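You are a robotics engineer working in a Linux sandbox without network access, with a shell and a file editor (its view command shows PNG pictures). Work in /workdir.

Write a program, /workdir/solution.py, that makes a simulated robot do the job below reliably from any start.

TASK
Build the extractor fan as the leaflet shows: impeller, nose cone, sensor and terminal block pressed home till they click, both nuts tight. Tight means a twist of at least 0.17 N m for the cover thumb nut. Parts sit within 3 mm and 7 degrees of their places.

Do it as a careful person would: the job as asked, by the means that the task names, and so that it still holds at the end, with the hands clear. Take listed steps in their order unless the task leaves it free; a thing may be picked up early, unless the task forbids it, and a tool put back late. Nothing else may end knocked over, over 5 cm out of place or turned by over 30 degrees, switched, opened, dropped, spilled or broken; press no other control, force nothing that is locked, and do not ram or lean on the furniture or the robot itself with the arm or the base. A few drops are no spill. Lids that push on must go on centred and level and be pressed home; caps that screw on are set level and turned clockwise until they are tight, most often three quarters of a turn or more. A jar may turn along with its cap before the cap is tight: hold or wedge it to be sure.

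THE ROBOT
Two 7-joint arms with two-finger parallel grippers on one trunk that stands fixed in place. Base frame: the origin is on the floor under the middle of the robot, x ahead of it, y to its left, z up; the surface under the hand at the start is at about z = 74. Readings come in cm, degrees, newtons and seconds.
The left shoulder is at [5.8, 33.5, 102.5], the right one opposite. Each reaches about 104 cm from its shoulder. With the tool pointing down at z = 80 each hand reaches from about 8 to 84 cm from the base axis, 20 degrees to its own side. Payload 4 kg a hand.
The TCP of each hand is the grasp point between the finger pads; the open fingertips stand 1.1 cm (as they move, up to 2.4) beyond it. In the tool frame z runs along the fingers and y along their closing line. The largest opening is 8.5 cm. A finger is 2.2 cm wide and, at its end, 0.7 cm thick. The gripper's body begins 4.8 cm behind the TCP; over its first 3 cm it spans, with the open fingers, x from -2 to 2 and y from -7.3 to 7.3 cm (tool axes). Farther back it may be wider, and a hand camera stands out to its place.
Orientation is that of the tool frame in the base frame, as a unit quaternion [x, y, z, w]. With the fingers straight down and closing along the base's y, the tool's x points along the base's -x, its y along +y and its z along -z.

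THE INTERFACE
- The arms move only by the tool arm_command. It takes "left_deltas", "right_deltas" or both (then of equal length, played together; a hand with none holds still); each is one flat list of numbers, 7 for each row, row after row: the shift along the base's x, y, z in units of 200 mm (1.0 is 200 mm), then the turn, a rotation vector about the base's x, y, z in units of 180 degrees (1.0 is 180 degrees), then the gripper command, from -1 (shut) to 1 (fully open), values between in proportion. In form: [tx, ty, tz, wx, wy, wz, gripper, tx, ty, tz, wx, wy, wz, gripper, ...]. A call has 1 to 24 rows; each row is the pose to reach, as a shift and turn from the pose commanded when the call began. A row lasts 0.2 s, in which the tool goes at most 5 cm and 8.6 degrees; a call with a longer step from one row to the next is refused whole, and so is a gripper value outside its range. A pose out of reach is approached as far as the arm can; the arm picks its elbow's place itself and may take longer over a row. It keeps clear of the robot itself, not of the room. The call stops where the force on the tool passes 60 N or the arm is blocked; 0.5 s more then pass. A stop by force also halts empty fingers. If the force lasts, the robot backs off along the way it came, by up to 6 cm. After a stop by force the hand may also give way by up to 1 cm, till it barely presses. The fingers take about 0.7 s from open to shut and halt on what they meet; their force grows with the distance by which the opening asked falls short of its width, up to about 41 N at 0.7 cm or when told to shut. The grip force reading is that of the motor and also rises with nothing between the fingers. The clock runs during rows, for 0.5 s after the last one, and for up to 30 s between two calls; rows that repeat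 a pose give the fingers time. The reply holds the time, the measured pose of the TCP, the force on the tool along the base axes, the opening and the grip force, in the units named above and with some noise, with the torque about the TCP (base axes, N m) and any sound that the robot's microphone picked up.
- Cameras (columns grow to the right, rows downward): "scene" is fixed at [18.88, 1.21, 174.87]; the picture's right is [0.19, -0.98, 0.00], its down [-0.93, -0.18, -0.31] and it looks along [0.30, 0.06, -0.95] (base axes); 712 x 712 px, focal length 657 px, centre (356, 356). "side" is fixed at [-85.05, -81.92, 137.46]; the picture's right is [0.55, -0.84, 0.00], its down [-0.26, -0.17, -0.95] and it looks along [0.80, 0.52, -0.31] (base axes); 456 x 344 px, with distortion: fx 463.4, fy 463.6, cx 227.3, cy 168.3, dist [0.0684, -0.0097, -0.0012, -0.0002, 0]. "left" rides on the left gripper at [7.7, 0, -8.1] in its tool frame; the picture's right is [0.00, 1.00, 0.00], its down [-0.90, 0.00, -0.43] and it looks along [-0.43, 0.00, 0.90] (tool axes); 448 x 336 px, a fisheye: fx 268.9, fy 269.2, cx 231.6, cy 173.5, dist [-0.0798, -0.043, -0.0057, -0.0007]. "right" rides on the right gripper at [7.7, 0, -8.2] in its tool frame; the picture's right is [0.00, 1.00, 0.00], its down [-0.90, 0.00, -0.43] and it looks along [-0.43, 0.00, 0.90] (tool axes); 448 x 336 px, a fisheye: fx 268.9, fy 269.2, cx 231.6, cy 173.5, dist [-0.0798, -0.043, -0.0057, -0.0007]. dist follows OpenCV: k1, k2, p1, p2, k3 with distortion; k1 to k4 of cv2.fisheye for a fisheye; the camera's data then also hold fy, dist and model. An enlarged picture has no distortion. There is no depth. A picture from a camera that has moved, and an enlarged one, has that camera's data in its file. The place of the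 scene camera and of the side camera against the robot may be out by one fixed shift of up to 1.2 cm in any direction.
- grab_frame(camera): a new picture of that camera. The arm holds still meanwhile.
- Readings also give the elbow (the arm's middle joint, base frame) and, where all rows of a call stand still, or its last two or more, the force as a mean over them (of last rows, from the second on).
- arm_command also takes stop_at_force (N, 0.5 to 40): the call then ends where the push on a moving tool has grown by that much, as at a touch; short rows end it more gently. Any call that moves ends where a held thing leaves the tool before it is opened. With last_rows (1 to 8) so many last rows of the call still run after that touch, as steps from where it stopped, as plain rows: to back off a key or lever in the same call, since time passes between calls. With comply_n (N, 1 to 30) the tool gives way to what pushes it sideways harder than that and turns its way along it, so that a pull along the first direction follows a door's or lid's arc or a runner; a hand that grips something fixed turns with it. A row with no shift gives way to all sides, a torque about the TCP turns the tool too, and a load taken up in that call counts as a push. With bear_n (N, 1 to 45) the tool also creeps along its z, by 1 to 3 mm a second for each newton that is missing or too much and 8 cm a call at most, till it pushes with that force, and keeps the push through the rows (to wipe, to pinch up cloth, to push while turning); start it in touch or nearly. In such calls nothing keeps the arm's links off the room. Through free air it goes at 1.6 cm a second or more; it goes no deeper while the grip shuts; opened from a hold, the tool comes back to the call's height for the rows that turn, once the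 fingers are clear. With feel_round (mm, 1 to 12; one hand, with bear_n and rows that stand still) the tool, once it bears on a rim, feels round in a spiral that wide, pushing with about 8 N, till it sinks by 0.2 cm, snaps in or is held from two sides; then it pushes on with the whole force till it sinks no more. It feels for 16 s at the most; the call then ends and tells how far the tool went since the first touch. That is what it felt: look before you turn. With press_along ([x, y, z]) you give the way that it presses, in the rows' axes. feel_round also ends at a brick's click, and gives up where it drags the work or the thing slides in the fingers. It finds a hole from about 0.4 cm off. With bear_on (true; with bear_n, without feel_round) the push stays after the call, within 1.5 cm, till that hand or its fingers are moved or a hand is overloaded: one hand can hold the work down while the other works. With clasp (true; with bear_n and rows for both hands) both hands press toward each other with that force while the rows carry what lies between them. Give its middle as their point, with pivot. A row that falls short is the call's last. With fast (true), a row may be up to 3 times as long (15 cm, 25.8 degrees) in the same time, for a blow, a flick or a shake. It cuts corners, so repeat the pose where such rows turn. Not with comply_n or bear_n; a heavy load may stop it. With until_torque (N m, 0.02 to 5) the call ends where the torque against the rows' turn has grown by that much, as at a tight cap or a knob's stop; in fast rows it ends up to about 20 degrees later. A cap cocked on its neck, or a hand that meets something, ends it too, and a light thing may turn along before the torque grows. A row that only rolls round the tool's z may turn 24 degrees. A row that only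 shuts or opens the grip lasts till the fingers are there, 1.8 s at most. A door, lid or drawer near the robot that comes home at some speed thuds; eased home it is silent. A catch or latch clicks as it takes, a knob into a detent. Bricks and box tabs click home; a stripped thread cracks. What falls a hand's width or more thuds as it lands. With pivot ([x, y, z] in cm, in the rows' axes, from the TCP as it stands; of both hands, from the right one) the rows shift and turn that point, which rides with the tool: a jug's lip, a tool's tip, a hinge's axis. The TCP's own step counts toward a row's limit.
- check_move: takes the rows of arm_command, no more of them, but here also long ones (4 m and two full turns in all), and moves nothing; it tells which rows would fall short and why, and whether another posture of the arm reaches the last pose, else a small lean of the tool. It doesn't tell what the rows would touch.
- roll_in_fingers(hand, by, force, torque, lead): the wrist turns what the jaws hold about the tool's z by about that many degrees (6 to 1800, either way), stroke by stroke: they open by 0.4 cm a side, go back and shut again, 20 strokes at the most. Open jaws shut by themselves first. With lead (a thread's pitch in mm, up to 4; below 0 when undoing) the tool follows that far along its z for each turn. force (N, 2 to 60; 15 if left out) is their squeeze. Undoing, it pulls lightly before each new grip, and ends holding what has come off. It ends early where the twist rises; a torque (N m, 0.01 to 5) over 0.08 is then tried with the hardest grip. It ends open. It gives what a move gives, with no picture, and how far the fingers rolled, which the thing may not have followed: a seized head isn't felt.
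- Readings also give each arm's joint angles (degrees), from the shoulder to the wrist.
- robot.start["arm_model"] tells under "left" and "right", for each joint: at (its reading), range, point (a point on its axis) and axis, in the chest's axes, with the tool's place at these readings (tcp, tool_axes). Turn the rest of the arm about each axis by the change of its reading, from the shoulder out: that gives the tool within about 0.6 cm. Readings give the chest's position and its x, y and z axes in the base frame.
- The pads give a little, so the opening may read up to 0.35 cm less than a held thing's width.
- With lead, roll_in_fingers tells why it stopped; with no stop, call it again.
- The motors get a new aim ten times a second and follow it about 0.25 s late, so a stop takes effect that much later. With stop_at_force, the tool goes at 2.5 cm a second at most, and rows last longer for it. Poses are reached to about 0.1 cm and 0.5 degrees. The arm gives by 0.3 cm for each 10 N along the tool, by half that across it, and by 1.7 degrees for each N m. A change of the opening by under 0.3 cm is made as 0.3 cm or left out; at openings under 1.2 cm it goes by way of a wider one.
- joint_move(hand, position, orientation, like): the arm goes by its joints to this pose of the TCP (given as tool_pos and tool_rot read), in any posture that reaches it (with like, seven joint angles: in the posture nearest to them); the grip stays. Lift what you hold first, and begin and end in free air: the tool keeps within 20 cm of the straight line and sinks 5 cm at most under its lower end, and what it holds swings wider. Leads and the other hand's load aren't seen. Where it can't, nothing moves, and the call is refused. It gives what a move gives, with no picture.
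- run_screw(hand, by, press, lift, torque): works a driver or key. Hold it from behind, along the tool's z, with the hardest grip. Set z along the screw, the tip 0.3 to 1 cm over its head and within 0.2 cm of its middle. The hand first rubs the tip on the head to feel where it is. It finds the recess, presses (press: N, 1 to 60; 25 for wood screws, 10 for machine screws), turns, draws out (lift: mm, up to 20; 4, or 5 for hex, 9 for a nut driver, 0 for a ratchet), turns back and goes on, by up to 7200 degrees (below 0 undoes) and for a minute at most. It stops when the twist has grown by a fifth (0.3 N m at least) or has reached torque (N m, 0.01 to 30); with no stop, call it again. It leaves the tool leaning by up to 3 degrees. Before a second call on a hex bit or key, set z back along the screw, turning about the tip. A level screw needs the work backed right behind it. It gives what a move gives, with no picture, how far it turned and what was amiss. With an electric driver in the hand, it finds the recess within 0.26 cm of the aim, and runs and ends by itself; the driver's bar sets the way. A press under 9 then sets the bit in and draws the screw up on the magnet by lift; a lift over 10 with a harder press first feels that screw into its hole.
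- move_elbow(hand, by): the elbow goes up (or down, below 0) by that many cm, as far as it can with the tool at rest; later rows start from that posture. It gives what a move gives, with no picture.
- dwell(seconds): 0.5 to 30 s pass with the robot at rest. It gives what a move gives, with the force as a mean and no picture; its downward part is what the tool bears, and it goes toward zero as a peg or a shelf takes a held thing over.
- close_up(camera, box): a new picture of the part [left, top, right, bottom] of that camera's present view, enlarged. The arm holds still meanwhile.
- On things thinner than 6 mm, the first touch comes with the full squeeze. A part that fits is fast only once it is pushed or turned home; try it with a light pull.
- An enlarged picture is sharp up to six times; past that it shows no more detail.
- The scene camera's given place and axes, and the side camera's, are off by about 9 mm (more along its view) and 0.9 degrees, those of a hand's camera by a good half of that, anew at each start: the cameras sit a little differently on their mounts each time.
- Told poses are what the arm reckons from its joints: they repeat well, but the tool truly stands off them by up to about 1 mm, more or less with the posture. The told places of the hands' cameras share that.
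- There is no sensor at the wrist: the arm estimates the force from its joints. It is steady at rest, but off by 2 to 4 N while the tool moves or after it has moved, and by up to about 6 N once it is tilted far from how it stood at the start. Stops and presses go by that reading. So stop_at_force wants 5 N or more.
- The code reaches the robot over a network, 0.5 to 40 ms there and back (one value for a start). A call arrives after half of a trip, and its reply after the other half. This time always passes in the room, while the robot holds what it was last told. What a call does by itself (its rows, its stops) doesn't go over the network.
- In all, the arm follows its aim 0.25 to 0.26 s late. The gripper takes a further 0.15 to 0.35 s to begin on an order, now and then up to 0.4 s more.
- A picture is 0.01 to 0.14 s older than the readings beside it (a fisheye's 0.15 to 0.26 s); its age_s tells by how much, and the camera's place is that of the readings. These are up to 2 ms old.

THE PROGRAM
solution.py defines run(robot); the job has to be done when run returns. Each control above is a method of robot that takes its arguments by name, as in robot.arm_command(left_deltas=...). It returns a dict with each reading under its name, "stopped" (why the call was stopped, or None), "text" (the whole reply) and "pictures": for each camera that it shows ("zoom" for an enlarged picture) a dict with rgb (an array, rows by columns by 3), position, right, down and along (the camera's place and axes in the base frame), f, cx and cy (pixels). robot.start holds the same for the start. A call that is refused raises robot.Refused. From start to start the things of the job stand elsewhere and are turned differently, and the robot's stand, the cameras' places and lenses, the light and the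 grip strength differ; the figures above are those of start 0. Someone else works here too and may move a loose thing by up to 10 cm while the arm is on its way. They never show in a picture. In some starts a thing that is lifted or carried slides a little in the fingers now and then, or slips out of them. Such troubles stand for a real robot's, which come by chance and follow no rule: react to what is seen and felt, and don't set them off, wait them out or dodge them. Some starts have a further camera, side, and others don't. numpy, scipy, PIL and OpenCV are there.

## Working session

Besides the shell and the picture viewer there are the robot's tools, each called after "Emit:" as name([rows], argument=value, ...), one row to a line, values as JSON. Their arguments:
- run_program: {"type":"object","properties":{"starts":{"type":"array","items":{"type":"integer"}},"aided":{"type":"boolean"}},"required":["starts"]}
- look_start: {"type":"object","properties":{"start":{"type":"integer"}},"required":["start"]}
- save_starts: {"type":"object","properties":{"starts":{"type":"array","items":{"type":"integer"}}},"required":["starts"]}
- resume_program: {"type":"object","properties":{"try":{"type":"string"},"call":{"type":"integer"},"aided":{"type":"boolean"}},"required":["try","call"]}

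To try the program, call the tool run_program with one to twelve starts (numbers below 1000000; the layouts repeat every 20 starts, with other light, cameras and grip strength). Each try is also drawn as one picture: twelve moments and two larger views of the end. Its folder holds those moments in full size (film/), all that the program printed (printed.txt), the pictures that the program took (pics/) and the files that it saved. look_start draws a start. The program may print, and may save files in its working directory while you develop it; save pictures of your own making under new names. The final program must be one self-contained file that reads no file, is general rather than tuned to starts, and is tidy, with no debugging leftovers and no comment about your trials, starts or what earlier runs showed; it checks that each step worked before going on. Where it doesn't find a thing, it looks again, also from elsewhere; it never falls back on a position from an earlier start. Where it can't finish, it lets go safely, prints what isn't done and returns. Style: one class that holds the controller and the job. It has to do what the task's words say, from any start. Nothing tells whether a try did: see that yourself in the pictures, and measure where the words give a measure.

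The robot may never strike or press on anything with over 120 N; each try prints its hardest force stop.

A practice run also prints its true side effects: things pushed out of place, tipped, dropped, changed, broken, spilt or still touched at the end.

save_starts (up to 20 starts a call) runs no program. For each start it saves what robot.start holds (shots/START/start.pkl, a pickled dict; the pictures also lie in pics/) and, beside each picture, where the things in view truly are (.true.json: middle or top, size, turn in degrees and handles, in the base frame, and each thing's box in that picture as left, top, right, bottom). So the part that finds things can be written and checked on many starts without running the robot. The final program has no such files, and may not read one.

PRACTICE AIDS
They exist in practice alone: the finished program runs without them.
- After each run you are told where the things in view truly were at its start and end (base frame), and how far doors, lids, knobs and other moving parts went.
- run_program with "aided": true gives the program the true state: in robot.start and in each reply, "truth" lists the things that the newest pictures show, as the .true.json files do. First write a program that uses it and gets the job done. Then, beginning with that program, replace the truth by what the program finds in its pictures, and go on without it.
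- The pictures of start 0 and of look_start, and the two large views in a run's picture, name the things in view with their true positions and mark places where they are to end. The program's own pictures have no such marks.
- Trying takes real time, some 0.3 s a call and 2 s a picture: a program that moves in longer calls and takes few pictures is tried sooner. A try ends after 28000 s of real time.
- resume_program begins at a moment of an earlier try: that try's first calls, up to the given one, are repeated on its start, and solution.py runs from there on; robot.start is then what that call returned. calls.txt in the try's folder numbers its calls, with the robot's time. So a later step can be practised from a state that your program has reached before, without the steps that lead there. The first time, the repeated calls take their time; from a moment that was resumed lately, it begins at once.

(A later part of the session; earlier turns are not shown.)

```bash
cd /workdir; cat > tv.py <<'E'
import json,sys
for s in range(20):
    t=json.load(open(f'shots/{s}/pics/000_scene.true.json'))['things']
    import pickle
    d=pickle.load(open(f'shots/{s}/start.pkl','rb'))
    print('---',s,d['left_tool_pos'],d['right_tool_pos'],d['pictures']['scene']['position'],d['pictures']['scene']['f'],d['pictures']['scene']['rgb'].shape,d['pictures']['left']['rgb'].shape, d['pictures']['left']['f'], d['chest position'])
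    for x in t: print('  ',x['name'],x['centre'],x['size'],x['yaw'],x['tilt'],x['foot_top_z'])
E
python3 tv.py; python3 -c "
from PIL import Image
for k in range(0,20,4):
    im=Image.new('RGB',(1424,1424))
    for i in range(4):
        im.paste(Image.open(f'shots/{k+i}/pics/000_scene.png'),((i%2)*712,(i//2)*712))
    im.save(f'm{k}.png')
"
```

```text
--- 0 [49.36, 22.67, 101.45] [44.46, -11.65, 109.58] [ 18.88   1.21 174.87] 657.0 (712, 712, 3) (336, 448, 3) 268.9 [-0.02, 0.0, 102.48]
   fan back plate [41.8, 0.3, 78.1] [17.0, 17.0, 8.3] -76.0 0 [74.0, 82.3]
   fan motor [35.1, 22.1, 76.3] [3.8, 3.8, 3.8] -88.0 0 [74.4, 78.2]
   timer board [52.1, 22.7, 76.5] [0.7, 5.0, 4.2] -88.0 0 [74.4, 78.6]
   capacitor [53.3, 26.5, 76.3] [1.8, 1.8, 3.8] 18.0 0 [74.4, 78.2]
   fan cover [48.4, -25.7, 78.6] [17.0, 17.0, 8.4] 172.0 0 [74.4, 82.8]
   impeller [34.6, 32.9, 75.7] [8.4, 8.6, 2.7] -161.0 0 [74.4, 77.1]
   nose cone [41.4, 24.6, 75.1] [2.2, 2.2, 1.5] 37.0 0 [74.4, 75.9]
   humidity sensor [43.0, 37.3, 75.0] [1.2, 2.0, 3.4] -102.0 90 [74.4, 75.6]
   terminal block [50.0, 31.3, 75.0] [3.0, 1.2, 3.0] 28.0 90 [74.4, 75.6]
   cover thumb nut [33.4, -16.5, 75.5] [2.5, 2.5, 2.2] -1.0 0 [74.4, 76.6]
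   cover thumb nut [31.8, -30.0, 75.5] [2.5, 2.5, 2.2] -60.0 0 [74.4, 76.6]
   fan parts tray [44.4, 28.5, 74.7] [23.0, 29.0, 1.4] -88.0 0 [74.0, 75.4]
   fan leaflet [78.0, 11.9, 87.3] [42.0, 19.3, 26.5] -104.0 0 [74.0, 100.5]
   fan cover tray [44.3, -26.1, 74.6] [23.0, 29.0, 1.3] -101.0 0 [74.0, 75.3]
--- 1 [50.97, 48.67, 102.0] [37.63, -0.47, 103.27] [ 37.71  28.46 173.27] 799.7 (712, 712, 3) (336, 448, 3) 268.9 [-0.0, 0.0, 102.49]
   fan back plate [50.8, 11.0, 78.1] [17.0, 17.0, 8.3] -95.0 0 [74.0, 82.3]
   fan motor [43.3, 33.7, 76.3] [3.8, 3.8, 3.8] -25.0 0 [74.4, 78.2]
   timer board [61.0, 31.6, 76.5] [0.7, 5.0, 4.2] -90.0 0 [74.4, 78.6]
   capacitor [62.5, 39.3, 76.3] [1.8, 1.8, 3.8] 84.0 0 [74.4, 78.2]
   fan cover [58.5, -13.8, 78.6] [17.0, 17.0, 8.4] -91.0 0 [74.4, 82.8]
   impeller [49.1, 43.3, 75.7] [8.4, 8.6, 2.7] 74.0 0 [74.4, 77.1]
   nose cone [53.6, 34.5, 75.1] [2.2, 2.2, 1.5] 93.0 0 [74.4, 75.9]
   humidity sensor [60.9, 35.0, 75.0] [1.2, 2.0, 3.4] -171.0 90 [74.4, 75.6]
   terminal block [64.5, 45.8, 75.0] [3.0, 1.2, 3.0] 81.0 90 [74.4, 75.6]
   cover thumb nut [42.9, -12.6, 75.5] [2.5, 2.5, 2.2] -32.0 0 [74.4, 76.6]
   cover thumb nut [42.1, -3.7, 75.5] [2.5, 2.5, 2.2] 138.0 3 [74.3, 76.7]
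   fan parts tray [53.6, 37.6, 74.7] [23.0, 29.0, 1.4] -90.0 0 [74.0, 75.4]
   fan cover tray [55.0, -13.7, 74.6] [23.0, 29.0, 1.3] -91.0 0 [74.0, 75.3]
--- 2 [53.42, 9.71, 100.91] [47.97, -25.53, 100.82] [ 17.38  14.38 172.14] 782.4 (712, 712, 3) (336, 448, 3) 268.9 [0.01, -0.01, 102.48]
   fan back plate [46.6, -5.2, 78.1] [17.0, 17.0, 8.3] -86.0 0 [74.0, 82.3]
   fan motor [40.7, 11.0, 76.3] [3.8, 3.8, 3.8] -146.0 0 [74.4, 78.2]
   timer board [57.1, 12.2, 76.5] [0.7, 5.0, 4.2] -90.0 0 [74.4, 78.6]
   capacitor [56.2, 23.2, 76.3] [1.8, 1.8, 3.8] 101.0 0 [74.4, 78.2]
   fan cover [51.5, -39.0, 78.6] [17.0, 17.0, 8.4] -92.0 0 [74.4, 82.8]
   impeller [41.3, 25.0, 75.7] [8.4, 8.6, 2.7] 103.0 0 [74.4, 77.1]
   nose cone [50.2, 23.7, 75.1] [2.2, 2.2, 1.5] -97.0 0 [74.4, 75.9]
   humidity sensor [58.5, 8.1, 75.0] [1.2, 2.0, 3.4] -135.0 90 [74.4, 75.6]
   terminal block [51.0, 9.5, 75.0] [3.0, 1.2, 3.0] 20.0 90 [74.4, 75.6]
   cover thumb nut [38.2, -33.9, 75.5] [2.5, 2.5, 2.2] -92.0 0 [74.4, 76.6]
   cover thumb nut [36.3, -38.2, 75.5] [2.5, 2.5, 2.2] 132.0 0 [74.4, 76.6]
   fan parts tray [49.5, 18.2, 74.7] [23.0, 29.0, 1.4] -90.0 0 [74.0, 75.4]
   fan cover tray [48.0, -38.8, 74.6] [23.0, 29.0, 1.3] -92.0 0 [74.0, 75.3]
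   fan leaflet [75.7, -19.3, 87.3] [42.0, 19.3, 26.5] -91.0 0 [74.0, 100.5]
--- 3 [43.82, 13.95, 106.17] [48.55, -24.43, 105.45] [ 22.92 -20.78 173.12] 882.4 (712, 712, 3) (336, 448, 3) 268.9 [-0.0, -0.02, 102.48]
   fan back plate [53.2, -2.8, 78.1] [17.0, 17.0, 8.3] -89.0 0 [74.0, 82.3]
   fan motor [45.5, 19.0, 76.3] [3.8, 3.8, 3.8] -93.0 0 [74.4, 78.2]
   timer board [62.5, 18.1, 76.5] [0.7, 5.0, 4.2] -93.0 0 [74.4, 78.6]
   capacitor [65.8, 23.4, 76.3] [1.8, 1.8, 3.8] -31.0 0 [74.4, 78.2]
   fan cover [58.9, -33.5, 78.6] [17.0, 17.0, 8.4] -85.0 0 [74.4, 82.8]
   impeller [51.0, 27.5, 75.7] [8.4, 8.6, 2.7] -170.0 0 [74.4, 77.1]
   nose cone [55.4, 17.6, 75.1] [2.2, 2.2, 1.5] 147.0 0 [74.4, 75.9]
   humidity sensor [65.5, 31.2, 75.0] [1.2, 2.0, 3.4] -97.0 90 [74.4, 75.6]
   terminal block [65.1, 14.8, 75.0] [3.0, 1.2, 3.0] 5.0 90 [74.4, 75.6]
   cover thumb nut [41.8, -28.6, 75.5] [2.5, 2.5, 2.2] 116.0 4 [74.3, 76.7]
   cover thumb nut [46.1, -34.4, 75.5] [2.5, 2.5, 2.2] 123.0 0 [74.4, 76.6]
   fan cover tray [55.5, -33.8, 74.6] [23.0, 29.0, 1.3] -85.0 0 [74.0, 75.3]
   fan parts tray [55.3, 24.5, 74.7] [23.0, 29.0, 1.4] -93.0 0 [74.0, 75.4]
--- 4 [42.35, 34.09, 106.72] [45.36, -7.5, 103.13] [ 65.8   12.24 213.44] 890.9 (712, 712, 3) (336, 448, 3) 268.9 [0.01, 0.0, 102.47]
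   fan back plate [41.6, 8.7, 78.1] [17.0, 17.0, 8.3] -90.0 0 [74.0, 82.3]
   fan motor [38.1, 28.0, 76.3] [3.8, 3.8, 3.8] 73.0 0 [74.4, 78.2]
   timer board [50.4, 28.9, 76.5] [0.7, 5.0, 4.2] -87.0 0 [74.4, 78.6]
   capacitor [54.6, 34.0, 76.3] [1.8, 1.8, 3.8] 126.0 0 [74.4, 78.2]
   fan cover [47.7, -23.5, 78.6] [17.0, 17.0, 8.4] -107.0 0 [74.4, 82.8]
   impeller [35.3, 38.1, 75.7] [8.4, 8.6, 2.7] -87.0 0 [74.4, 77.1]
   nose cone [46.4, 35.1, 75.1] [2.2, 2.2, 1.5] 78.0 0 [74.4, 75.9]
   humidity sensor [47.4, 31.0, 75.0] [1.2, 2.0, 3.4] -129.0 90 [74.4, 75.6]
   terminal block [50.4, 41.2, 75.0] [3.0, 1.2, 3.0] -137.0 90 [74.4, 75.6]
   cover thumb nut [33.9, -29.0, 75.5] [2.5, 2.5, 2.2] -129.0 0 [74.4, 76.6]
   cover thumb nut [35.9, -9.6, 75.5] [2.5, 2.5, 2.2] 106.0 0 [74.4, 76.6]
   fan parts tray [42.6, 34.5, 74.7] [23.0, 29.0, 1.4] -87.0 0 [74.0, 75.4]
   fan cover tray [44.3, -22.5, 74.6] [23.0, 29.0, 1.3] -107.0 0 [74.0, 75.3]
   fan leaflet [73.9, 18.0, 87.3] [42.0, 19.3, 26.5] -104.0 0 [74.0, 100.5]
--- 5 [46.4, 28.31, 109.55] [52.45, -14.24, 103.55] [ 17.15 -15.09 170.92] 659.4 (712, 712, 3) (336, 448, 3) 268.9 [-0.01, 0.02, 102.49]
   fan back plate [42.7, 1.2, 78.1] [17.0, 17.0, 8.3] -94.0 0 [74.0, 82.3]
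   fan motor [35.0, 18.5, 76.3] [3.8, 3.8, 3.8] -87.0 0 [74.4, 78.2]
   timer board [51.9, 19.3, 76.5] [0.7, 5.0, 4.2] -87.0 0 [74.4, 78.6]
   capacitor [47.3, 32.1, 76.3] [1.8, 1.8, 3.8] -87.0 0 [74.4, 78.2]
   fan cover [45.4, -25.1, 78.6] [17.0, 17.0, 8.4] -64.0 0 [74.4, 82.8]
   impeller [39.9, 30.9, 75.7] [8.4, 8.6, 2.7] 170.0 0 [74.4, 77.1]
   nose cone [42.4, 22.4, 75.1] [2.2, 2.2, 1.5] 43.0 0 [74.4, 75.9]
   humidity sensor [54.5, 23.0, 75.0] [1.2, 2.0, 3.4] -165.0 90 [74.4, 75.6]
   terminal block [55.9, 30.7, 75.0] [3.0, 1.2, 3.0] -67.0 90 [74.4, 75.6]
   cover thumb nut [31.3, -27.0, 75.5] [2.5, 2.5, 2.2] -64.0 0 [74.4, 76.6]
   cover thumb nut [33.1, -30.7, 75.5] [2.5, 2.5, 2.2] -48.0 0 [74.4, 76.6]
   fan cover tray [42.3, -26.7, 74.6] [23.0, 29.0, 1.3] -64.0 0 [74.0, 75.3]
   fan parts tray [44.1, 24.9, 74.7] [23.0, 29.0, 1.4] -87.0 0 [74.0, 75.4]
   fan leaflet [77.1, 1.3, 87.3] [42.0, 19.3, 26.5] -97.0 0 [74.0, 100.5]
--- 6 [42.16, 18.31, 108.8] [46.54, -28.05, 101.04] [ 17.78  -3.23 176.38] 785.9 (712, 712, 3) (336, 448, 3) 268.9 [-0.01, -0.01, 102.48]
   fan back plate [42.1, -4.1, 78.1] [17.0, 17.0, 8.3] -81.0 0 [74.0, 82.3]
   fan motor [33.5, 19.1, 76.3] [3.8, 3.8, 3.8] -93.0 0 [74.4, 78.2]
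   timer board [50.5, 18.4, 76.5] [0.7, 5.0, 4.2] -93.0 0 [74.4, 78.6]
   capacitor [49.2, 26.9, 76.3] [1.8, 1.8, 3.8] 141.0 0 [74.4, 78.2]
   fan cover [47.4, -30.9, 78.6] [17.0, 17.0, 8.4] -100.0 0 [74.4, 82.8]
   impeller [34.8, 31.4, 75.7] [8.4, 8.6, 2.7] -18.0 0 [74.4, 77.1]
   nose cone [44.7, 17.6, 75.1] [2.2, 2.2, 1.5] 9.0 0 [74.4, 75.9]
   humidity sensor [38.0, 21.4, 75.0] [1.2, 2.0, 3.4] -110.0 90 [74.4, 75.6]
   terminal block [41.0, 17.0, 75.0] [3.0, 1.2, 3.0] -71.0 90 [74.4, 75.6]
   cover thumb nut [32.9, -18.2, 75.5] [2.5, 2.5, 2.2] 149.0 2 [74.4, 76.7]
   cover thumb nut [33.3, -35.7, 75.5] [2.5, 2.5, 2.2] 161.0 0 [74.4, 76.6]
   fan cover tray [43.9, -30.2, 74.6] [23.0, 29.0, 1.3] -100.0 0 [74.0, 75.3]
   fan parts tray [43.3, 24.7, 74.7] [23.0, 29.0, 1.4] -93.0 0 [74.0, 75.4]
   fan leaflet [75.8, 4.7, 87.3] [42.0, 19.3, 26.5] -93.0 0 [74.0, 100.5]
--- 7 [43.72, 32.31, 110.86] [44.86, -10.13, 104.55] [ 21.75  21.58 171.1 ] 751.2 (712, 712, 3) (336, 448, 3) 268.9 [0.0, -0.01, 102.49]
   fan back plate [40.3, 5.6, 78.1] [17.0, 17.0, 8.3] -83.0 0 [74.0, 82.3]
   fan motor [37.1, 23.7, 76.3] [3.8, 3.8, 3.8] -79.0 0 [74.4, 78.2]
   timer board [53.8, 27.0, 76.5] [0.7, 5.0, 4.2] -79.0 0 [74.4, 78.6]
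   capacitor [44.9, 38.0, 76.3] [1.8, 1.8, 3.8] -65.0 0 [74.4, 78.2]
   fan cover [47.6, -22.3, 78.6] [17.0, 17.0, 8.4] -89.0 0 [74.4, 82.8]
   impeller [37.7, 34.0, 75.7] [8.4, 8.6, 2.7] -79.0 0 [74.4, 77.1]
   nose cone [44.5, 25.1, 75.1] [2.2, 2.2, 1.5] -79.0 0 [74.4, 75.9]
   humidity sensor [43.2, 28.8, 75.0] [1.2, 2.0, 3.4] -153.0 90 [74.4, 75.6]
   terminal block [53.4, 33.1, 75.0] [3.0, 1.2, 3.0] -13.0 90 [74.4, 75.6]
   cover thumb nut [34.2, -14.0, 75.5] [2.5, 2.5, 2.2] -22.0 0 [74.4, 76.6]
   cover thumb nut [35.4, -28.4, 75.5] [2.5, 2.5, 2.2] -134.0 0 [74.4, 76.6]
   fan cover tray [44.1, -22.4, 74.6] [23.0, 29.0, 1.3] -89.0 0 [74.0, 75.3]
   fan parts tray [45.3, 31.4, 74.7] [23.0, 29.0, 1.4] -79.0 0 [74.0, 75.4]
   fan leaflet [79.1, -2.3, 87.3] [42.0, 19.3, 26.5] -102.0 0 [74.0, 100.5]
--- 8 [49.87, 21.53, 101.05] [43.55, -14.76, 105.8] [ 12.72  14.22 169.88] 797.2 (712, 712, 3) (336, 448, 3) 268.9 [0.02, 0.03, 102.48]
   fan back plate [41.2, 2.3, 78.1] [17.0, 17.0, 8.3] -98.0 0 [74.0, 82.3]
   fan motor [32.3, 22.8, 76.3] [3.8, 3.8, 3.8] -102.0 0 [74.4, 78.2]
   timer board [50.1, 22.6, 76.5] [0.7, 5.0, 4.2] -85.0 0 [74.4, 78.6]
   capacitor [48.0, 26.0, 76.3] [1.8, 1.8, 3.8] -113.0 0 [74.4, 78.2]
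   fan cover [48.6, -22.0, 78.6] [17.0, 17.0, 8.4] -88.0 0 [74.4, 82.8]
   impeller [43.4, 34.2, 75.7] [8.4, 8.6, 2.7] -54.0 0 [74.4, 77.1]
   nose cone [40.6, 21.7, 75.1] [2.2, 2.2, 1.5] -85.0 0 [74.4, 75.9]
   humidity sensor [51.3, 37.0, 75.0] [1.2, 2.0, 3.4] -112.0 90 [74.4, 75.6]
   terminal block [54.0, 28.3, 75.0] [3.0, 1.2, 3.0] 147.0 90 [74.4, 75.6]
   cover thumb nut [33.8, -13.8, 75.5] [2.5, 2.5, 2.2] -83.0 0 [74.4, 76.6]
   cover thumb nut [37.4, -31.2, 75.5] [2.5, 2.5, 2.2] 53.0 0 [74.4, 76.6]
   fan parts tray [42.1, 27.9, 74.7] [23.0, 29.0, 1.4] -85.0 0 [74.0, 75.4]
   fan cover tray [45.1, -22.1, 74.6] [23.0, 29.0, 1.3] -88.0 0 [74.0, 75.3]
   fan leaflet [79.5, -1.8, 87.3] [42.0, 19.3, 26.5] -94.0 0 [74.0, 100.5]
--- 9 [45.23, 8.47, 109.17] [46.12, -28.78, 110.52] [  0.5    7.94 204.17] 978.1 (712, 712, 3) (336, 448, 3) 268.9 [-0.02, -0.0, 102.46]
   fan back plate [41.5, -7.5, 78.1] [17.0, 17.0, 8.3] -89.0 0 [74.0, 82.3]
   fan motor [42.3, 11.6, 76.3] [3.8, 3.8, 3.8] -171.0 0 [74.4, 78.2]
   timer board [52.3, 12.0, 76.5] [0.7, 5.0, 4.2] -88.0 0 [74.4, 78.6]
   capacitor [55.4, 15.9, 76.3] [1.8, 1.8, 3.8] 57.0 0 [74.4, 78.2]
   fan cover [46.4, -36.5, 78.6] [17.0, 17.0, 8.4] -112.0 0 [74.4, 82.8]
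   impeller [34.8, 22.3, 75.7] [8.4, 8.6, 2.7] 5.0 0 [74.4, 77.1]
   nose cone [51.7, 15.4, 75.1] [2.2, 2.2, 1.5] -177.0 0 [74.4, 75.9]
   humidity sensor [45.8, 25.7, 75.0] [1.2, 2.0, 3.4] -107.0 90 [74.4, 75.6]
   terminal block [46.2, 16.7, 75.0] [3.0, 1.2, 3.0] 104.0 90 [74.4, 75.6]
   cover thumb nut [37.9, -27.4, 75.5] [2.5, 2.5, 2.2] -100.0 0 [74.4, 76.6]
   cover thumb nut [32.1, -35.7, 75.5] [2.5, 2.5, 2.2] -112.0 0 [74.4, 76.6]
   fan parts tray [44.6, 17.7, 74.7] [23.0, 29.0, 1.4] -88.0 0 [74.0, 75.4]
   fan cover tray [43.1, -35.2, 74.6] [23.0, 29.0, 1.3] -112.0 0 [74.0, 75.3]
   fan leaflet [75.6, -19.5, 87.3] [42.0, 19.3, 26.5] -100.0 0 [74.0, 100.5]
--- 10 [47.04, 27.2, 102.29] [45.36, -7.32, 105.75] [ 60.84 -12.37 208.81] 966.9 (712, 712, 3) (336, 448, 3) 268.9 [-0.01, -0.0, 102.48]
   fan back plate [43.6, 5.2, 78.1] [17.0, 17.0, 8.3] -90.0 0 [74.0, 82.3]
   fan motor [37.4, 23.5, 76.3] [3.8, 3.8, 3.8] 152.0 0 [74.4, 78.2]
   timer board [51.4, 26.3, 76.5] [0.7, 5.0, 4.2] -86.0 0 [74.4, 78.6]
   capacitor [52.3, 32.1, 76.3] [1.8, 1.8, 3.8] 57.0 0 [74.4, 78.2]
   fan cover [46.2, -17.8, 78.6] [17.0, 17.0, 8.4] -94.0 0 [74.4, 82.8]
   impeller [36.2, 35.2, 75.7] [8.4, 8.6, 2.7] -86.0 0 [74.4, 77.1]
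   nose cone [43.2, 27.7, 75.1] [2.2, 2.2, 1.5] 112.0 0 [74.4, 75.9]
   humidity sensor [52.5, 40.8, 75.0] [1.2, 2.0, 3.4] -82.0 90 [74.4, 75.6]
   terminal block [56.6, 24.0, 75.0] [3.0, 1.2, 3.0] -88.0 90 [74.4, 75.6]
   cover thumb nut [30.3, -14.7, 75.5] [2.5, 2.5, 2.2] -127.0 0 [74.4, 76.6]
   cover thumb nut [34.3, -26.0, 75.5] [2.5, 2.5, 2.2] 73.0 0 [74.4, 76.6]
   fan parts tray [43.5, 31.8, 74.7] [23.0, 29.0, 1.4] -86.0 0 [74.0, 75.4]
   fan cover tray [42.7, -17.5, 74.6] [23.0, 29.0, 1.3] -94.0 0 [74.0, 75.3]
   fan leaflet [76.4, 18.7, 87.3] [42.0, 19.3, 26.5] -103.0 0 [74.0, 100.5]
--- 11 [42.17, 18.07, 107.79] [52.66, -13.5, 101.1] [  3.31   0.98 147.89] 270.8 (712, 712, 3) (336, 448, 3) 268.9 [0.01, -0.01, 102.47]
   fan back plate [49.9, -0.1, 78.1] [17.0, 17.0, 8.3] -100.0 0 [74.0, 82.3]
   fan motor [45.3, 23.3, 76.3] [3.8, 3.8, 3.8] -79.0 0 [74.4, 78.2]
   timer board [62.0, 26.6, 76.5] [0.7, 5.0, 4.2] -79.0 0 [74.4, 78.6]
   capacitor [51.6, 23.4, 76.3] [1.8, 1.8, 3.8] 64.0 0 [74.4, 78.2]
   fan cover [55.6, -28.5, 78.6] [17.0, 17.0, 8.4] -102.0 0 [74.4, 82.8]
   impeller [43.4, 35.9, 75.7] [8.4, 8.6, 2.7] 151.0 0 [74.4, 77.1]
   nose cone [52.1, 28.8, 75.1] [2.2, 2.2, 1.5] -75.0 0 [74.4, 75.9]
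   humidity sensor [55.1, 32.8, 75.0] [1.2, 2.0, 3.4] -135.0 90 [74.4, 75.6]
   terminal block [63.2, 33.7, 75.0] [3.0, 1.2, 3.0] 130.0 90 [74.4, 75.6]
   cover thumb nut [43.4, -21.3, 75.5] [2.5, 2.5, 2.2] -102.0 0 [74.4, 76.6]
   cover thumb nut [43.3, -31.0, 75.5] [2.5, 2.5, 2.2] -135.0 0 [74.4, 76.6]
   fan cover tray [52.2, -27.8, 74.6] [23.0, 29.0, 1.3] -102.0 0 [74.0, 75.3]
   fan parts tray [53.5, 31.0, 74.7] [23.0, 29.0, 1.4] -79.0 0 [74.0, 75.4]
--- 12 [48.21, 25.07, 103.81] [41.34, -20.02, 109.32] [2.0000e-01 2.3900e+00 2.0058e+02] 978.1 (712, 712, 3) (336, 448, 3) 268.9 [-0.0, 0.02, 102.49]
   fan back plate [47.1, -2.1, 78.1] [17.0, 17.0, 8.3] -70.0 0 [74.0, 82.3]
   fan motor [39.4, 18.1, 76.3] [3.8, 3.8, 3.8] -88.0 0 [74.4, 78.2]
   timer board [56.4, 18.8, 76.5] [0.7, 5.0, 4.2] -88.0 0 [74.4, 78.6]
   capacitor [49.5, 30.5, 76.3] [1.8, 1.8, 3.8] -44.0 0 [74.4, 78.2]
   fan cover [54.6, -27.9, 78.6] [17.0, 17.0, 8.4] -88.0 0 [74.4, 82.8]
   impeller [41.5, 28.2, 75.7] [8.4, 8.6, 2.7] -88.0 0 [74.4, 77.1]
   nose cone [49.1, 20.6, 75.1] [2.2, 2.2, 1.5] -71.0 0 [74.4, 75.9]
   humidity sensor [58.8, 16.0, 75.0] [1.2, 2.0, 3.4] -109.0 90 [74.4, 75.6]
   terminal block [60.1, 27.1, 75.0] [3.0, 1.2, 3.0] 91.0 90 [74.4, 75.6]
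   cover thumb nut [41.4, -20.0, 75.5] [2.5, 2.5, 2.2] -9.0 0 [74.4, 76.6]
   cover thumb nut [39.0, -29.9, 75.5] [2.5, 2.5, 2.2] 142.0 0 [74.4, 76.6]
   fan parts tray [48.7, 24.5, 74.7] [23.0, 29.0, 1.4] -88.0 0 [74.0, 75.4]
   fan cover tray [51.2, -28.0, 74.6] [23.0, 29.0, 1.3] -88.0 0 [74.0, 75.3]
--- 13 [44.28, 31.51, 105.55] [37.52, -2.63, 107.49] [ 57.68   3.02 175.84] 648.3 (712, 712, 3) (336, 448, 3) 268.9 [0.02, 0.02, 102.48]
   fan back plate [53.1, 12.9, 78.1] [17.0, 17.0, 8.3] -88.0 0 [74.0, 82.3]
   fan motor [46.2, 32.1, 76.3] [3.8, 3.8, 3.8] -79.0 0 [74.4, 78.2]
   timer board [62.8, 35.5, 76.5] [0.7, 5.0, 4.2] -79.0 0 [74.4, 78.6]
   capacitor [57.7, 41.8, 76.3] [1.8, 1.8, 3.8] -76.0 0 [74.4, 78.2]
   fan cover [58.6, -13.7, 78.6] [17.0, 17.0, 8.4] -102.0 0 [74.4, 82.8]
   impeller [49.9, 43.0, 75.7] [8.4, 8.6, 2.7] -171.0 0 [74.4, 77.1]
   nose cone [65.9, 40.7, 75.1] [2.2, 2.2, 1.5] 151.0 0 [74.4, 75.9]
   humidity sensor [57.1, 36.5, 75.0] [1.2, 2.0, 3.4] -128.0 90 [74.4, 75.6]
   terminal block [57.8, 31.2, 75.0] [3.0, 1.2, 3.0] 6.0 90 [74.4, 75.6]
   cover thumb nut [41.0, -19.5, 75.5] [2.5, 2.5, 2.2] 162.0 0 [74.4, 76.6]
   cover thumb nut [44.4, -10.5, 75.5] [2.5, 2.5, 2.2] -174.0 0 [74.4, 76.6]
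   fan parts tray [54.3, 39.8, 74.7] [23.0, 29.0, 1.4] -79.0 0 [74.0, 75.4]
   fan cover tray [55.2, -13.0, 74.6] [23.0, 29.0, 1.3] -102.0 0 [74.0, 75.3]
--- 14 [49.34, 22.65, 103.99] [49.42, -22.72, 102.22] [ 76.71  -6.33 177.96] 749.5 (712, 712, 3) (336, 448, 3) 268.9 [-0.01, 0.01, 102.48]
   fan back plate [58.6, -1.2, 78.1] [17.0, 17.0, 8.3] -88.0 0 [74.0, 82.3]
   fan motor [52.4, 16.7, 76.3] [3.8, 3.8, 3.8] 176.0 0 [74.4, 78.2]
   timer board [65.9, 18.7, 76.5] [0.7, 5.0, 4.2] -81.0 0 [74.4, 78.6]
   capacitor [56.7, 27.4, 76.3] [1.8, 1.8, 3.8] -1.0 0 [74.4, 78.2]
   fan cover [62.6, -27.6, 78.6] [17.0, 17.0, 8.4] -83.0 0 [74.4, 82.8]
   impeller [50.0, 26.2, 75.7] [8.4, 8.6, 2.7] -81.0 0 [74.4, 77.1]
   nose cone [60.6, 17.8, 75.1] [2.2, 2.2, 1.5] 159.0 0 [74.4, 75.9]
   humidity sensor [69.7, 24.4, 75.0] [1.2, 2.0, 3.4] -147.0 90 [74.4, 75.6]
   terminal block [65.0, 31.6, 75.0] [3.0, 1.2, 3.0] 21.0 90 [74.4, 75.6]
   cover thumb nut [48.8, -21.0, 75.5] [2.5, 2.5, 2.2] 89.0 0 [74.4, 76.6]
   cover thumb nut [47.0, -35.7, 75.5] [2.5, 2.5, 2.2] 132.0 3 [74.4, 76.7]
   fan cover tray [59.1, -28.0, 74.6] [23.0, 29.0, 1.3] -83.0 0 [74.0, 75.3]
   fan parts tray [57.6, 23.4, 74.7] [23.0, 29.0, 1.4] -81.0 0 [74.0, 75.4]
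--- 15 [48.15, 25.23, 107.69] [44.59, -11.45, 106.81] [ 18.46  13.8  177.14] 848.3 (712, 712, 3) (336, 448, 3) 268.9 [-0.0, 0.0, 102.48]
   fan back plate [42.7, 3.5, 78.1] [17.0, 17.0, 8.3] -101.0 0 [74.0, 82.3]
   fan motor [33.7, 24.9, 76.3] [3.8, 3.8, 3.8] -80.0 0 [74.4, 78.2]
   timer board [50.5, 27.7, 76.5] [0.7, 5.0, 4.2] -80.0 0 [74.4, 78.6]
   capacitor [50.6, 35.9, 76.3] [1.8, 1.8, 3.8] -69.0 0 [74.4, 78.2]
   fan cover [49.2, -24.2, 78.6] [17.0, 17.0, 8.4] -82.0 0 [74.4, 82.8]
   impeller [31.7, 37.6, 75.7] [8.4, 8.6, 2.7] 74.0 0 [74.4, 77.1]
   nose cone [46.0, 30.5, 75.1] [2.2, 2.2, 1.5] -62.0 0 [74.4, 75.9]
   humidity sensor [42.0, 31.8, 75.0] [1.2, 2.0, 3.4] -145.0 90 [74.4, 75.6]
   terminal block [44.6, 25.4, 75.0] [3.0, 1.2, 3.0] 105.0 90 [74.4, 75.6]
   cover thumb nut [34.9, -26.3, 75.5] [2.5, 2.5, 2.2] 101.0 0 [74.4, 76.6]
   cover thumb nut [37.6, -32.9, 75.5] [2.5, 2.5, 2.2] -100.0 0 [74.4, 76.6]
   fan parts tray [42.1, 32.4, 74.7] [23.0, 29.0, 1.4] -80.0 0 [74.0, 75.4]
   fan cover tray [45.8, -24.7, 74.6] [23.0, 29.0, 1.3] -82.0 0 [74.0, 75.3]
   fan leaflet [79.1, 3.6, 87.3] [42.0, 19.3, 26.5] -98.0 0 [74.0, 100.5]
--- 16 [47.02, 27.24, 101.95] [51.24, -18.01, 102.6] [ 33.14   1.66 176.72] 721.6 (712, 712, 3) (336, 448, 3) 268.9 [0.01, 0.01, 102.48]
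   fan back plate [52.7, 3.5, 78.1] [17.0, 17.0, 8.3] -96.0 0 [74.0, 82.3]
   fan motor [49.0, 28.0, 76.3] [3.8, 3.8, 3.8] 169.0 0 [74.4, 78.2]
   timer board [60.1, 23.7, 76.5] [0.7, 5.0, 4.2] -106.0 0 [74.4, 78.6]
   capacitor [62.8, 36.0, 76.3] [1.8, 1.8, 3.8] -42.0 0 [74.4, 78.2]
   fan cover [56.7, -22.3, 78.6] [17.0, 17.0, 8.4] -77.0 0 [74.4, 82.8]
   impeller [48.9, 37.4, 75.7] [8.4, 8.6, 2.7] -106.0 0 [74.4, 77.1]
   nose cone [53.6, 24.4, 75.1] [2.2, 2.2, 1.5] 167.0 0 [74.4, 75.9]
   humidity sensor [57.0, 30.3, 75.0] [1.2, 2.0, 3.4] -151.0 90 [74.4, 75.6]
   terminal block [62.3, 32.0, 75.0] [3.0, 1.2, 3.0] 174.0 90 [74.4, 75.6]
   cover thumb nut [42.3, -16.2, 75.5] [2.5, 2.5, 2.2] -140.0 0 [74.4, 76.6]
   cover thumb nut [46.8, -33.3, 75.5] [2.5, 2.5, 2.2] -149.0 0 [74.4, 76.6]
   fan cover tray [53.3, -23.1, 74.6] [23.0, 29.0, 1.3] -77.0 0 [74.0, 75.3]
   fan parts tray [54.6, 31.6, 74.7] [23.0, 29.0, 1.4] -106.0 0 [74.0, 75.4]
--- 17 [48.08, 25.3, 100.59] [44.12, -13.04, 104.05] [ 68.79  31.08 172.64] 806.6 (712, 712, 3) (336, 448, 3) 268.9 [-0.01, -0.0, 102.47]
   fan back plate [46.7, 9.7, 78.1] [17.0, 17.0, 8.3] -91.0 0 [74.0, 82.3]
   fan motor [39.9, 34.5, 76.3] [3.8, 3.8, 3.8] 97.0 0 [74.4, 78.2]
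   timer board [56.2, 28.3, 76.5] [0.7, 5.0, 4.2] -98.0 0 [74.4, 78.6]
   capacitor [58.1, 42.8, 76.3] [1.8, 1.8, 3.8] -98.0 0 [74.4, 78.2]
   fan cover [51.0, -16.4, 78.6] [17.0, 17.0, 8.4] -74.0 0 [74.4, 82.8]
   impeller [44.1, 43.0, 75.7] [8.4, 8.6, 2.7] 63.0 0 [74.4, 77.1]
   nose cone [49.8, 27.1, 75.1] [2.2, 2.2, 1.5] 0.0 0 [74.4, 75.9]
   humidity sensor [45.5, 35.0, 75.0] [1.2, 2.0, 3.4] -171.0 90 [74.4, 75.6]
   terminal block [43.4, 26.9, 75.0] [3.0, 1.2, 3.0] 164.0 90 [74.4, 75.6]
   cover thumb nut [38.1, -22.8, 75.5] [2.5, 2.5, 2.2] 11.0 0 [74.4, 76.6]
   cover thumb nut [40.2, -27.2, 75.5] [2.5, 2.5, 2.2] -71.0 0 [74.4, 76.6]
   fan parts tray [49.7, 35.3, 74.7] [23.0, 29.0, 1.4] -98.0 0 [74.0, 75.4]
   fan cover tray [48.2, -19.6, 74.6] [23.0, 29.0, 1.3] -71.0 0 [74.0, 75.3]
   fan leaflet [82.1, 15.2, 87.3] [42.0, 19.3, 26.5] -87.0 0 [74.0, 100.5]
--- 18 [40.32, 22.06, 108.87] [44.75, -10.58, 107.24] [ 61.97  28.49 210.96] 978.1 (712, 712, 3) (336, 448, 3) 268.9 [-0.0, 0.01, 102.5]
   fan back plate [50.9, 7.0, 78.1] [17.0, 17.0, 8.3] -83.0 0 [74.0, 82.3]
   fan motor [47.2, 27.0, 76.3] [3.8, 3.8, 3.8] -86.0 0 [74.4, 78.2]
   timer board [64.1, 28.1, 76.5] [0.7, 5.0, 4.2] -86.0 0 [74.4, 78.6]
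   capacitor [54.5, 28.2, 76.3] [1.8, 1.8, 3.8] -160.0 0 [74.4, 78.2]
   fan cover [55.7, -19.2, 78.6] [17.0, 17.0, 8.4] -97.0 0 [74.4, 82.8]
   impeller [51.5, 40.0, 75.7] [8.4, 8.6, 2.7] 96.0 0 [74.4, 77.1]
   nose cone [66.0, 32.0, 75.1] [2.2, 2.2, 1.5] 76.0 0 [74.4, 75.9]
   humidity sensor [43.4, 41.5, 75.0] [1.2, 2.0, 3.4] -164.0 90 [74.4, 75.6]
   terminal block [65.6, 42.8, 75.0] [3.0, 1.2, 3.0] -180.0 90 [74.4, 75.6]
   cover thumb nut [40.5, -8.0, 75.5] [2.5, 2.5, 2.2] -152.0 0 [74.4, 76.6]
   cover thumb nut [44.0, -22.1, 75.5] [2.5, 2.5, 2.2] -25.0 0 [74.4, 76.6]
   fan cover tray [52.2, -18.8, 74.6] [23.0, 29.0, 1.3] -97.0 0 [74.0, 75.3]
   fan parts tray [56.2, 33.6, 74.7] [23.0, 29.0, 1.4] -86.0 0 [74.0, 75.4]
--- 19 [47.12, 27.09, 102.95] [52.81, -12.88, 101.96] [ 56.99   4.56 174.83] 697.9 (712, 712, 3) (336, 448, 3) 268.9 [-0.02, 0.0, 102.48]
   fan back plate [43.0, 3.7, 78.1] [17.0, 17.0, 8.3] -83.0 0 [74.0, 82.3]
   fan motor [34.7, 23.7, 76.3] [3.8, 3.8, 3.8] 100.0 0 [74.4, 78.2]
   timer board [51.0, 22.5, 76.5] [0.7, 5.0, 4.2] -90.0 0 [74.4, 78.6]
   capacitor [49.5, 30.6, 76.3] [1.8, 1.8, 3.8] 18.0 0 [74.4, 78.2]
   fan cover [49.7, -20.4, 78.6] [17.0, 17.0, 8.4] -85.0 0 [74.4, 82.8]
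   impeller [36.5, 32.5, 75.7] [8.4, 8.6, 2.7] -90.0 0 [74.4, 77.1]
   nose cone [41.6, 24.1, 75.1] [2.2, 2.2, 1.5] -130.0 0 [74.4, 75.9]
   humidity sensor [53.8, 25.3, 75.0] [1.2, 2.0, 3.4] -157.0 90 [74.4, 75.6]
   terminal block [53.4, 38.0, 75.0] [3.0, 1.2, 3.0] -179.0 90 [74.4, 75.6]
   cover thumb nut [33.0, -13.3, 75.5] [2.5, 2.5, 2.2] 56.0 0 [74.4, 76.6]
   cover thumb nut [33.5, -26.1, 75.5] [2.5, 2.5, 2.2] -167.0 4 [74.4, 76.7]
   fan parts tray [43.5, 28.5, 74.7] [23.0, 29.0, 1.4] -90.0 0 [74.0, 75.4]
   fan cover tray [46.3, -20.7, 74.6] [23.0, 29.0, 1.3] -85.0 0 [74.0, 75.3]
   fan leaflet [78.3, -8.4, 87.3] [42.0, 19.3, 26.5] -97.0 0 [74.0, 100.5]
```

View /workdir/m0.png

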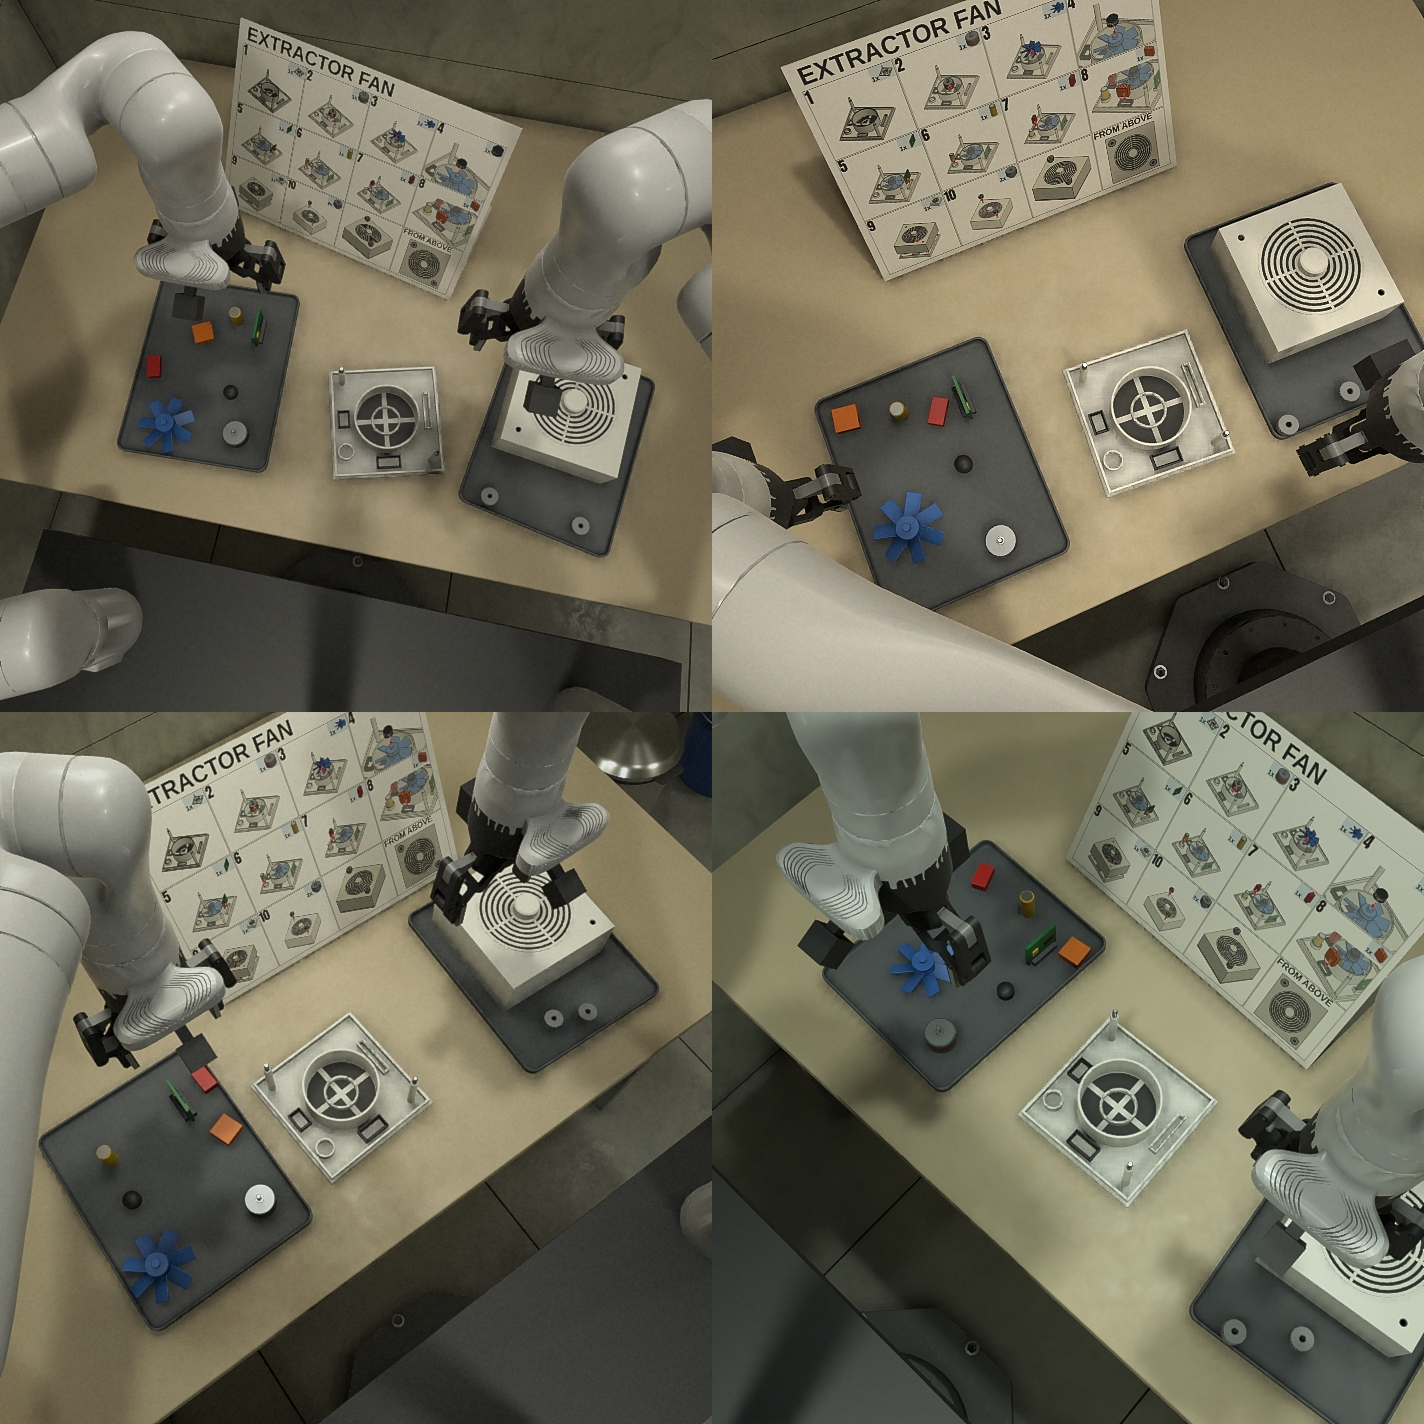

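```bash
cd /workdir; python3 -c "
from PIL import Image
im=Image.new('RGB',(2000,2000))
for i in range(16):
    im.paste(Image.open(f'shots/{4+i}/pics/000_scene.png').resize((500,500),Image.LANCZOS),((i%4)*500,(i//4)*500))
im.save('m4.png')
"
cat > solution.py <<'E'
import numpy as np
from PIL import Image
def run(robot):
    def cu(cam,box,name):
        r=robot.close_up(camera=cam,box=box)
        p=r['pictures']['zoom']
        print(name,{k:(v if k!='rgb' else v.shape) for k,v in p.items()}, r['time'])
        Image.fromarray(p['rgb']).save(name+'.png')
        return r
    r=cu('scene',[60,0,480,290],'leaf')
    print(r['text'])
    cu('scene',[80,60,200,180],'l1')
    cu('scene',[180,20,300,140],'l2')
    cu('scene',[260,0,380,120],'l3')
    cu('scene',[350,0,470,120],'l4')
    cu('scene',[120,140,260,280],'l5')
    cu('scene',[210,100,340,250],'l6')
    cu('scene',[290,80,410,220],'l7')
    cu('scene',[360,50,480,190],'l8')
    cu('scene',[340,320,535,515],'plate')
    cu('scene',[110,350,290,490],'parts')
    cu('scene',[150,470,320,580],'parts2')
    cu('scene',[490,170,712,450],'cover')
E
```

```text
(no output)
```

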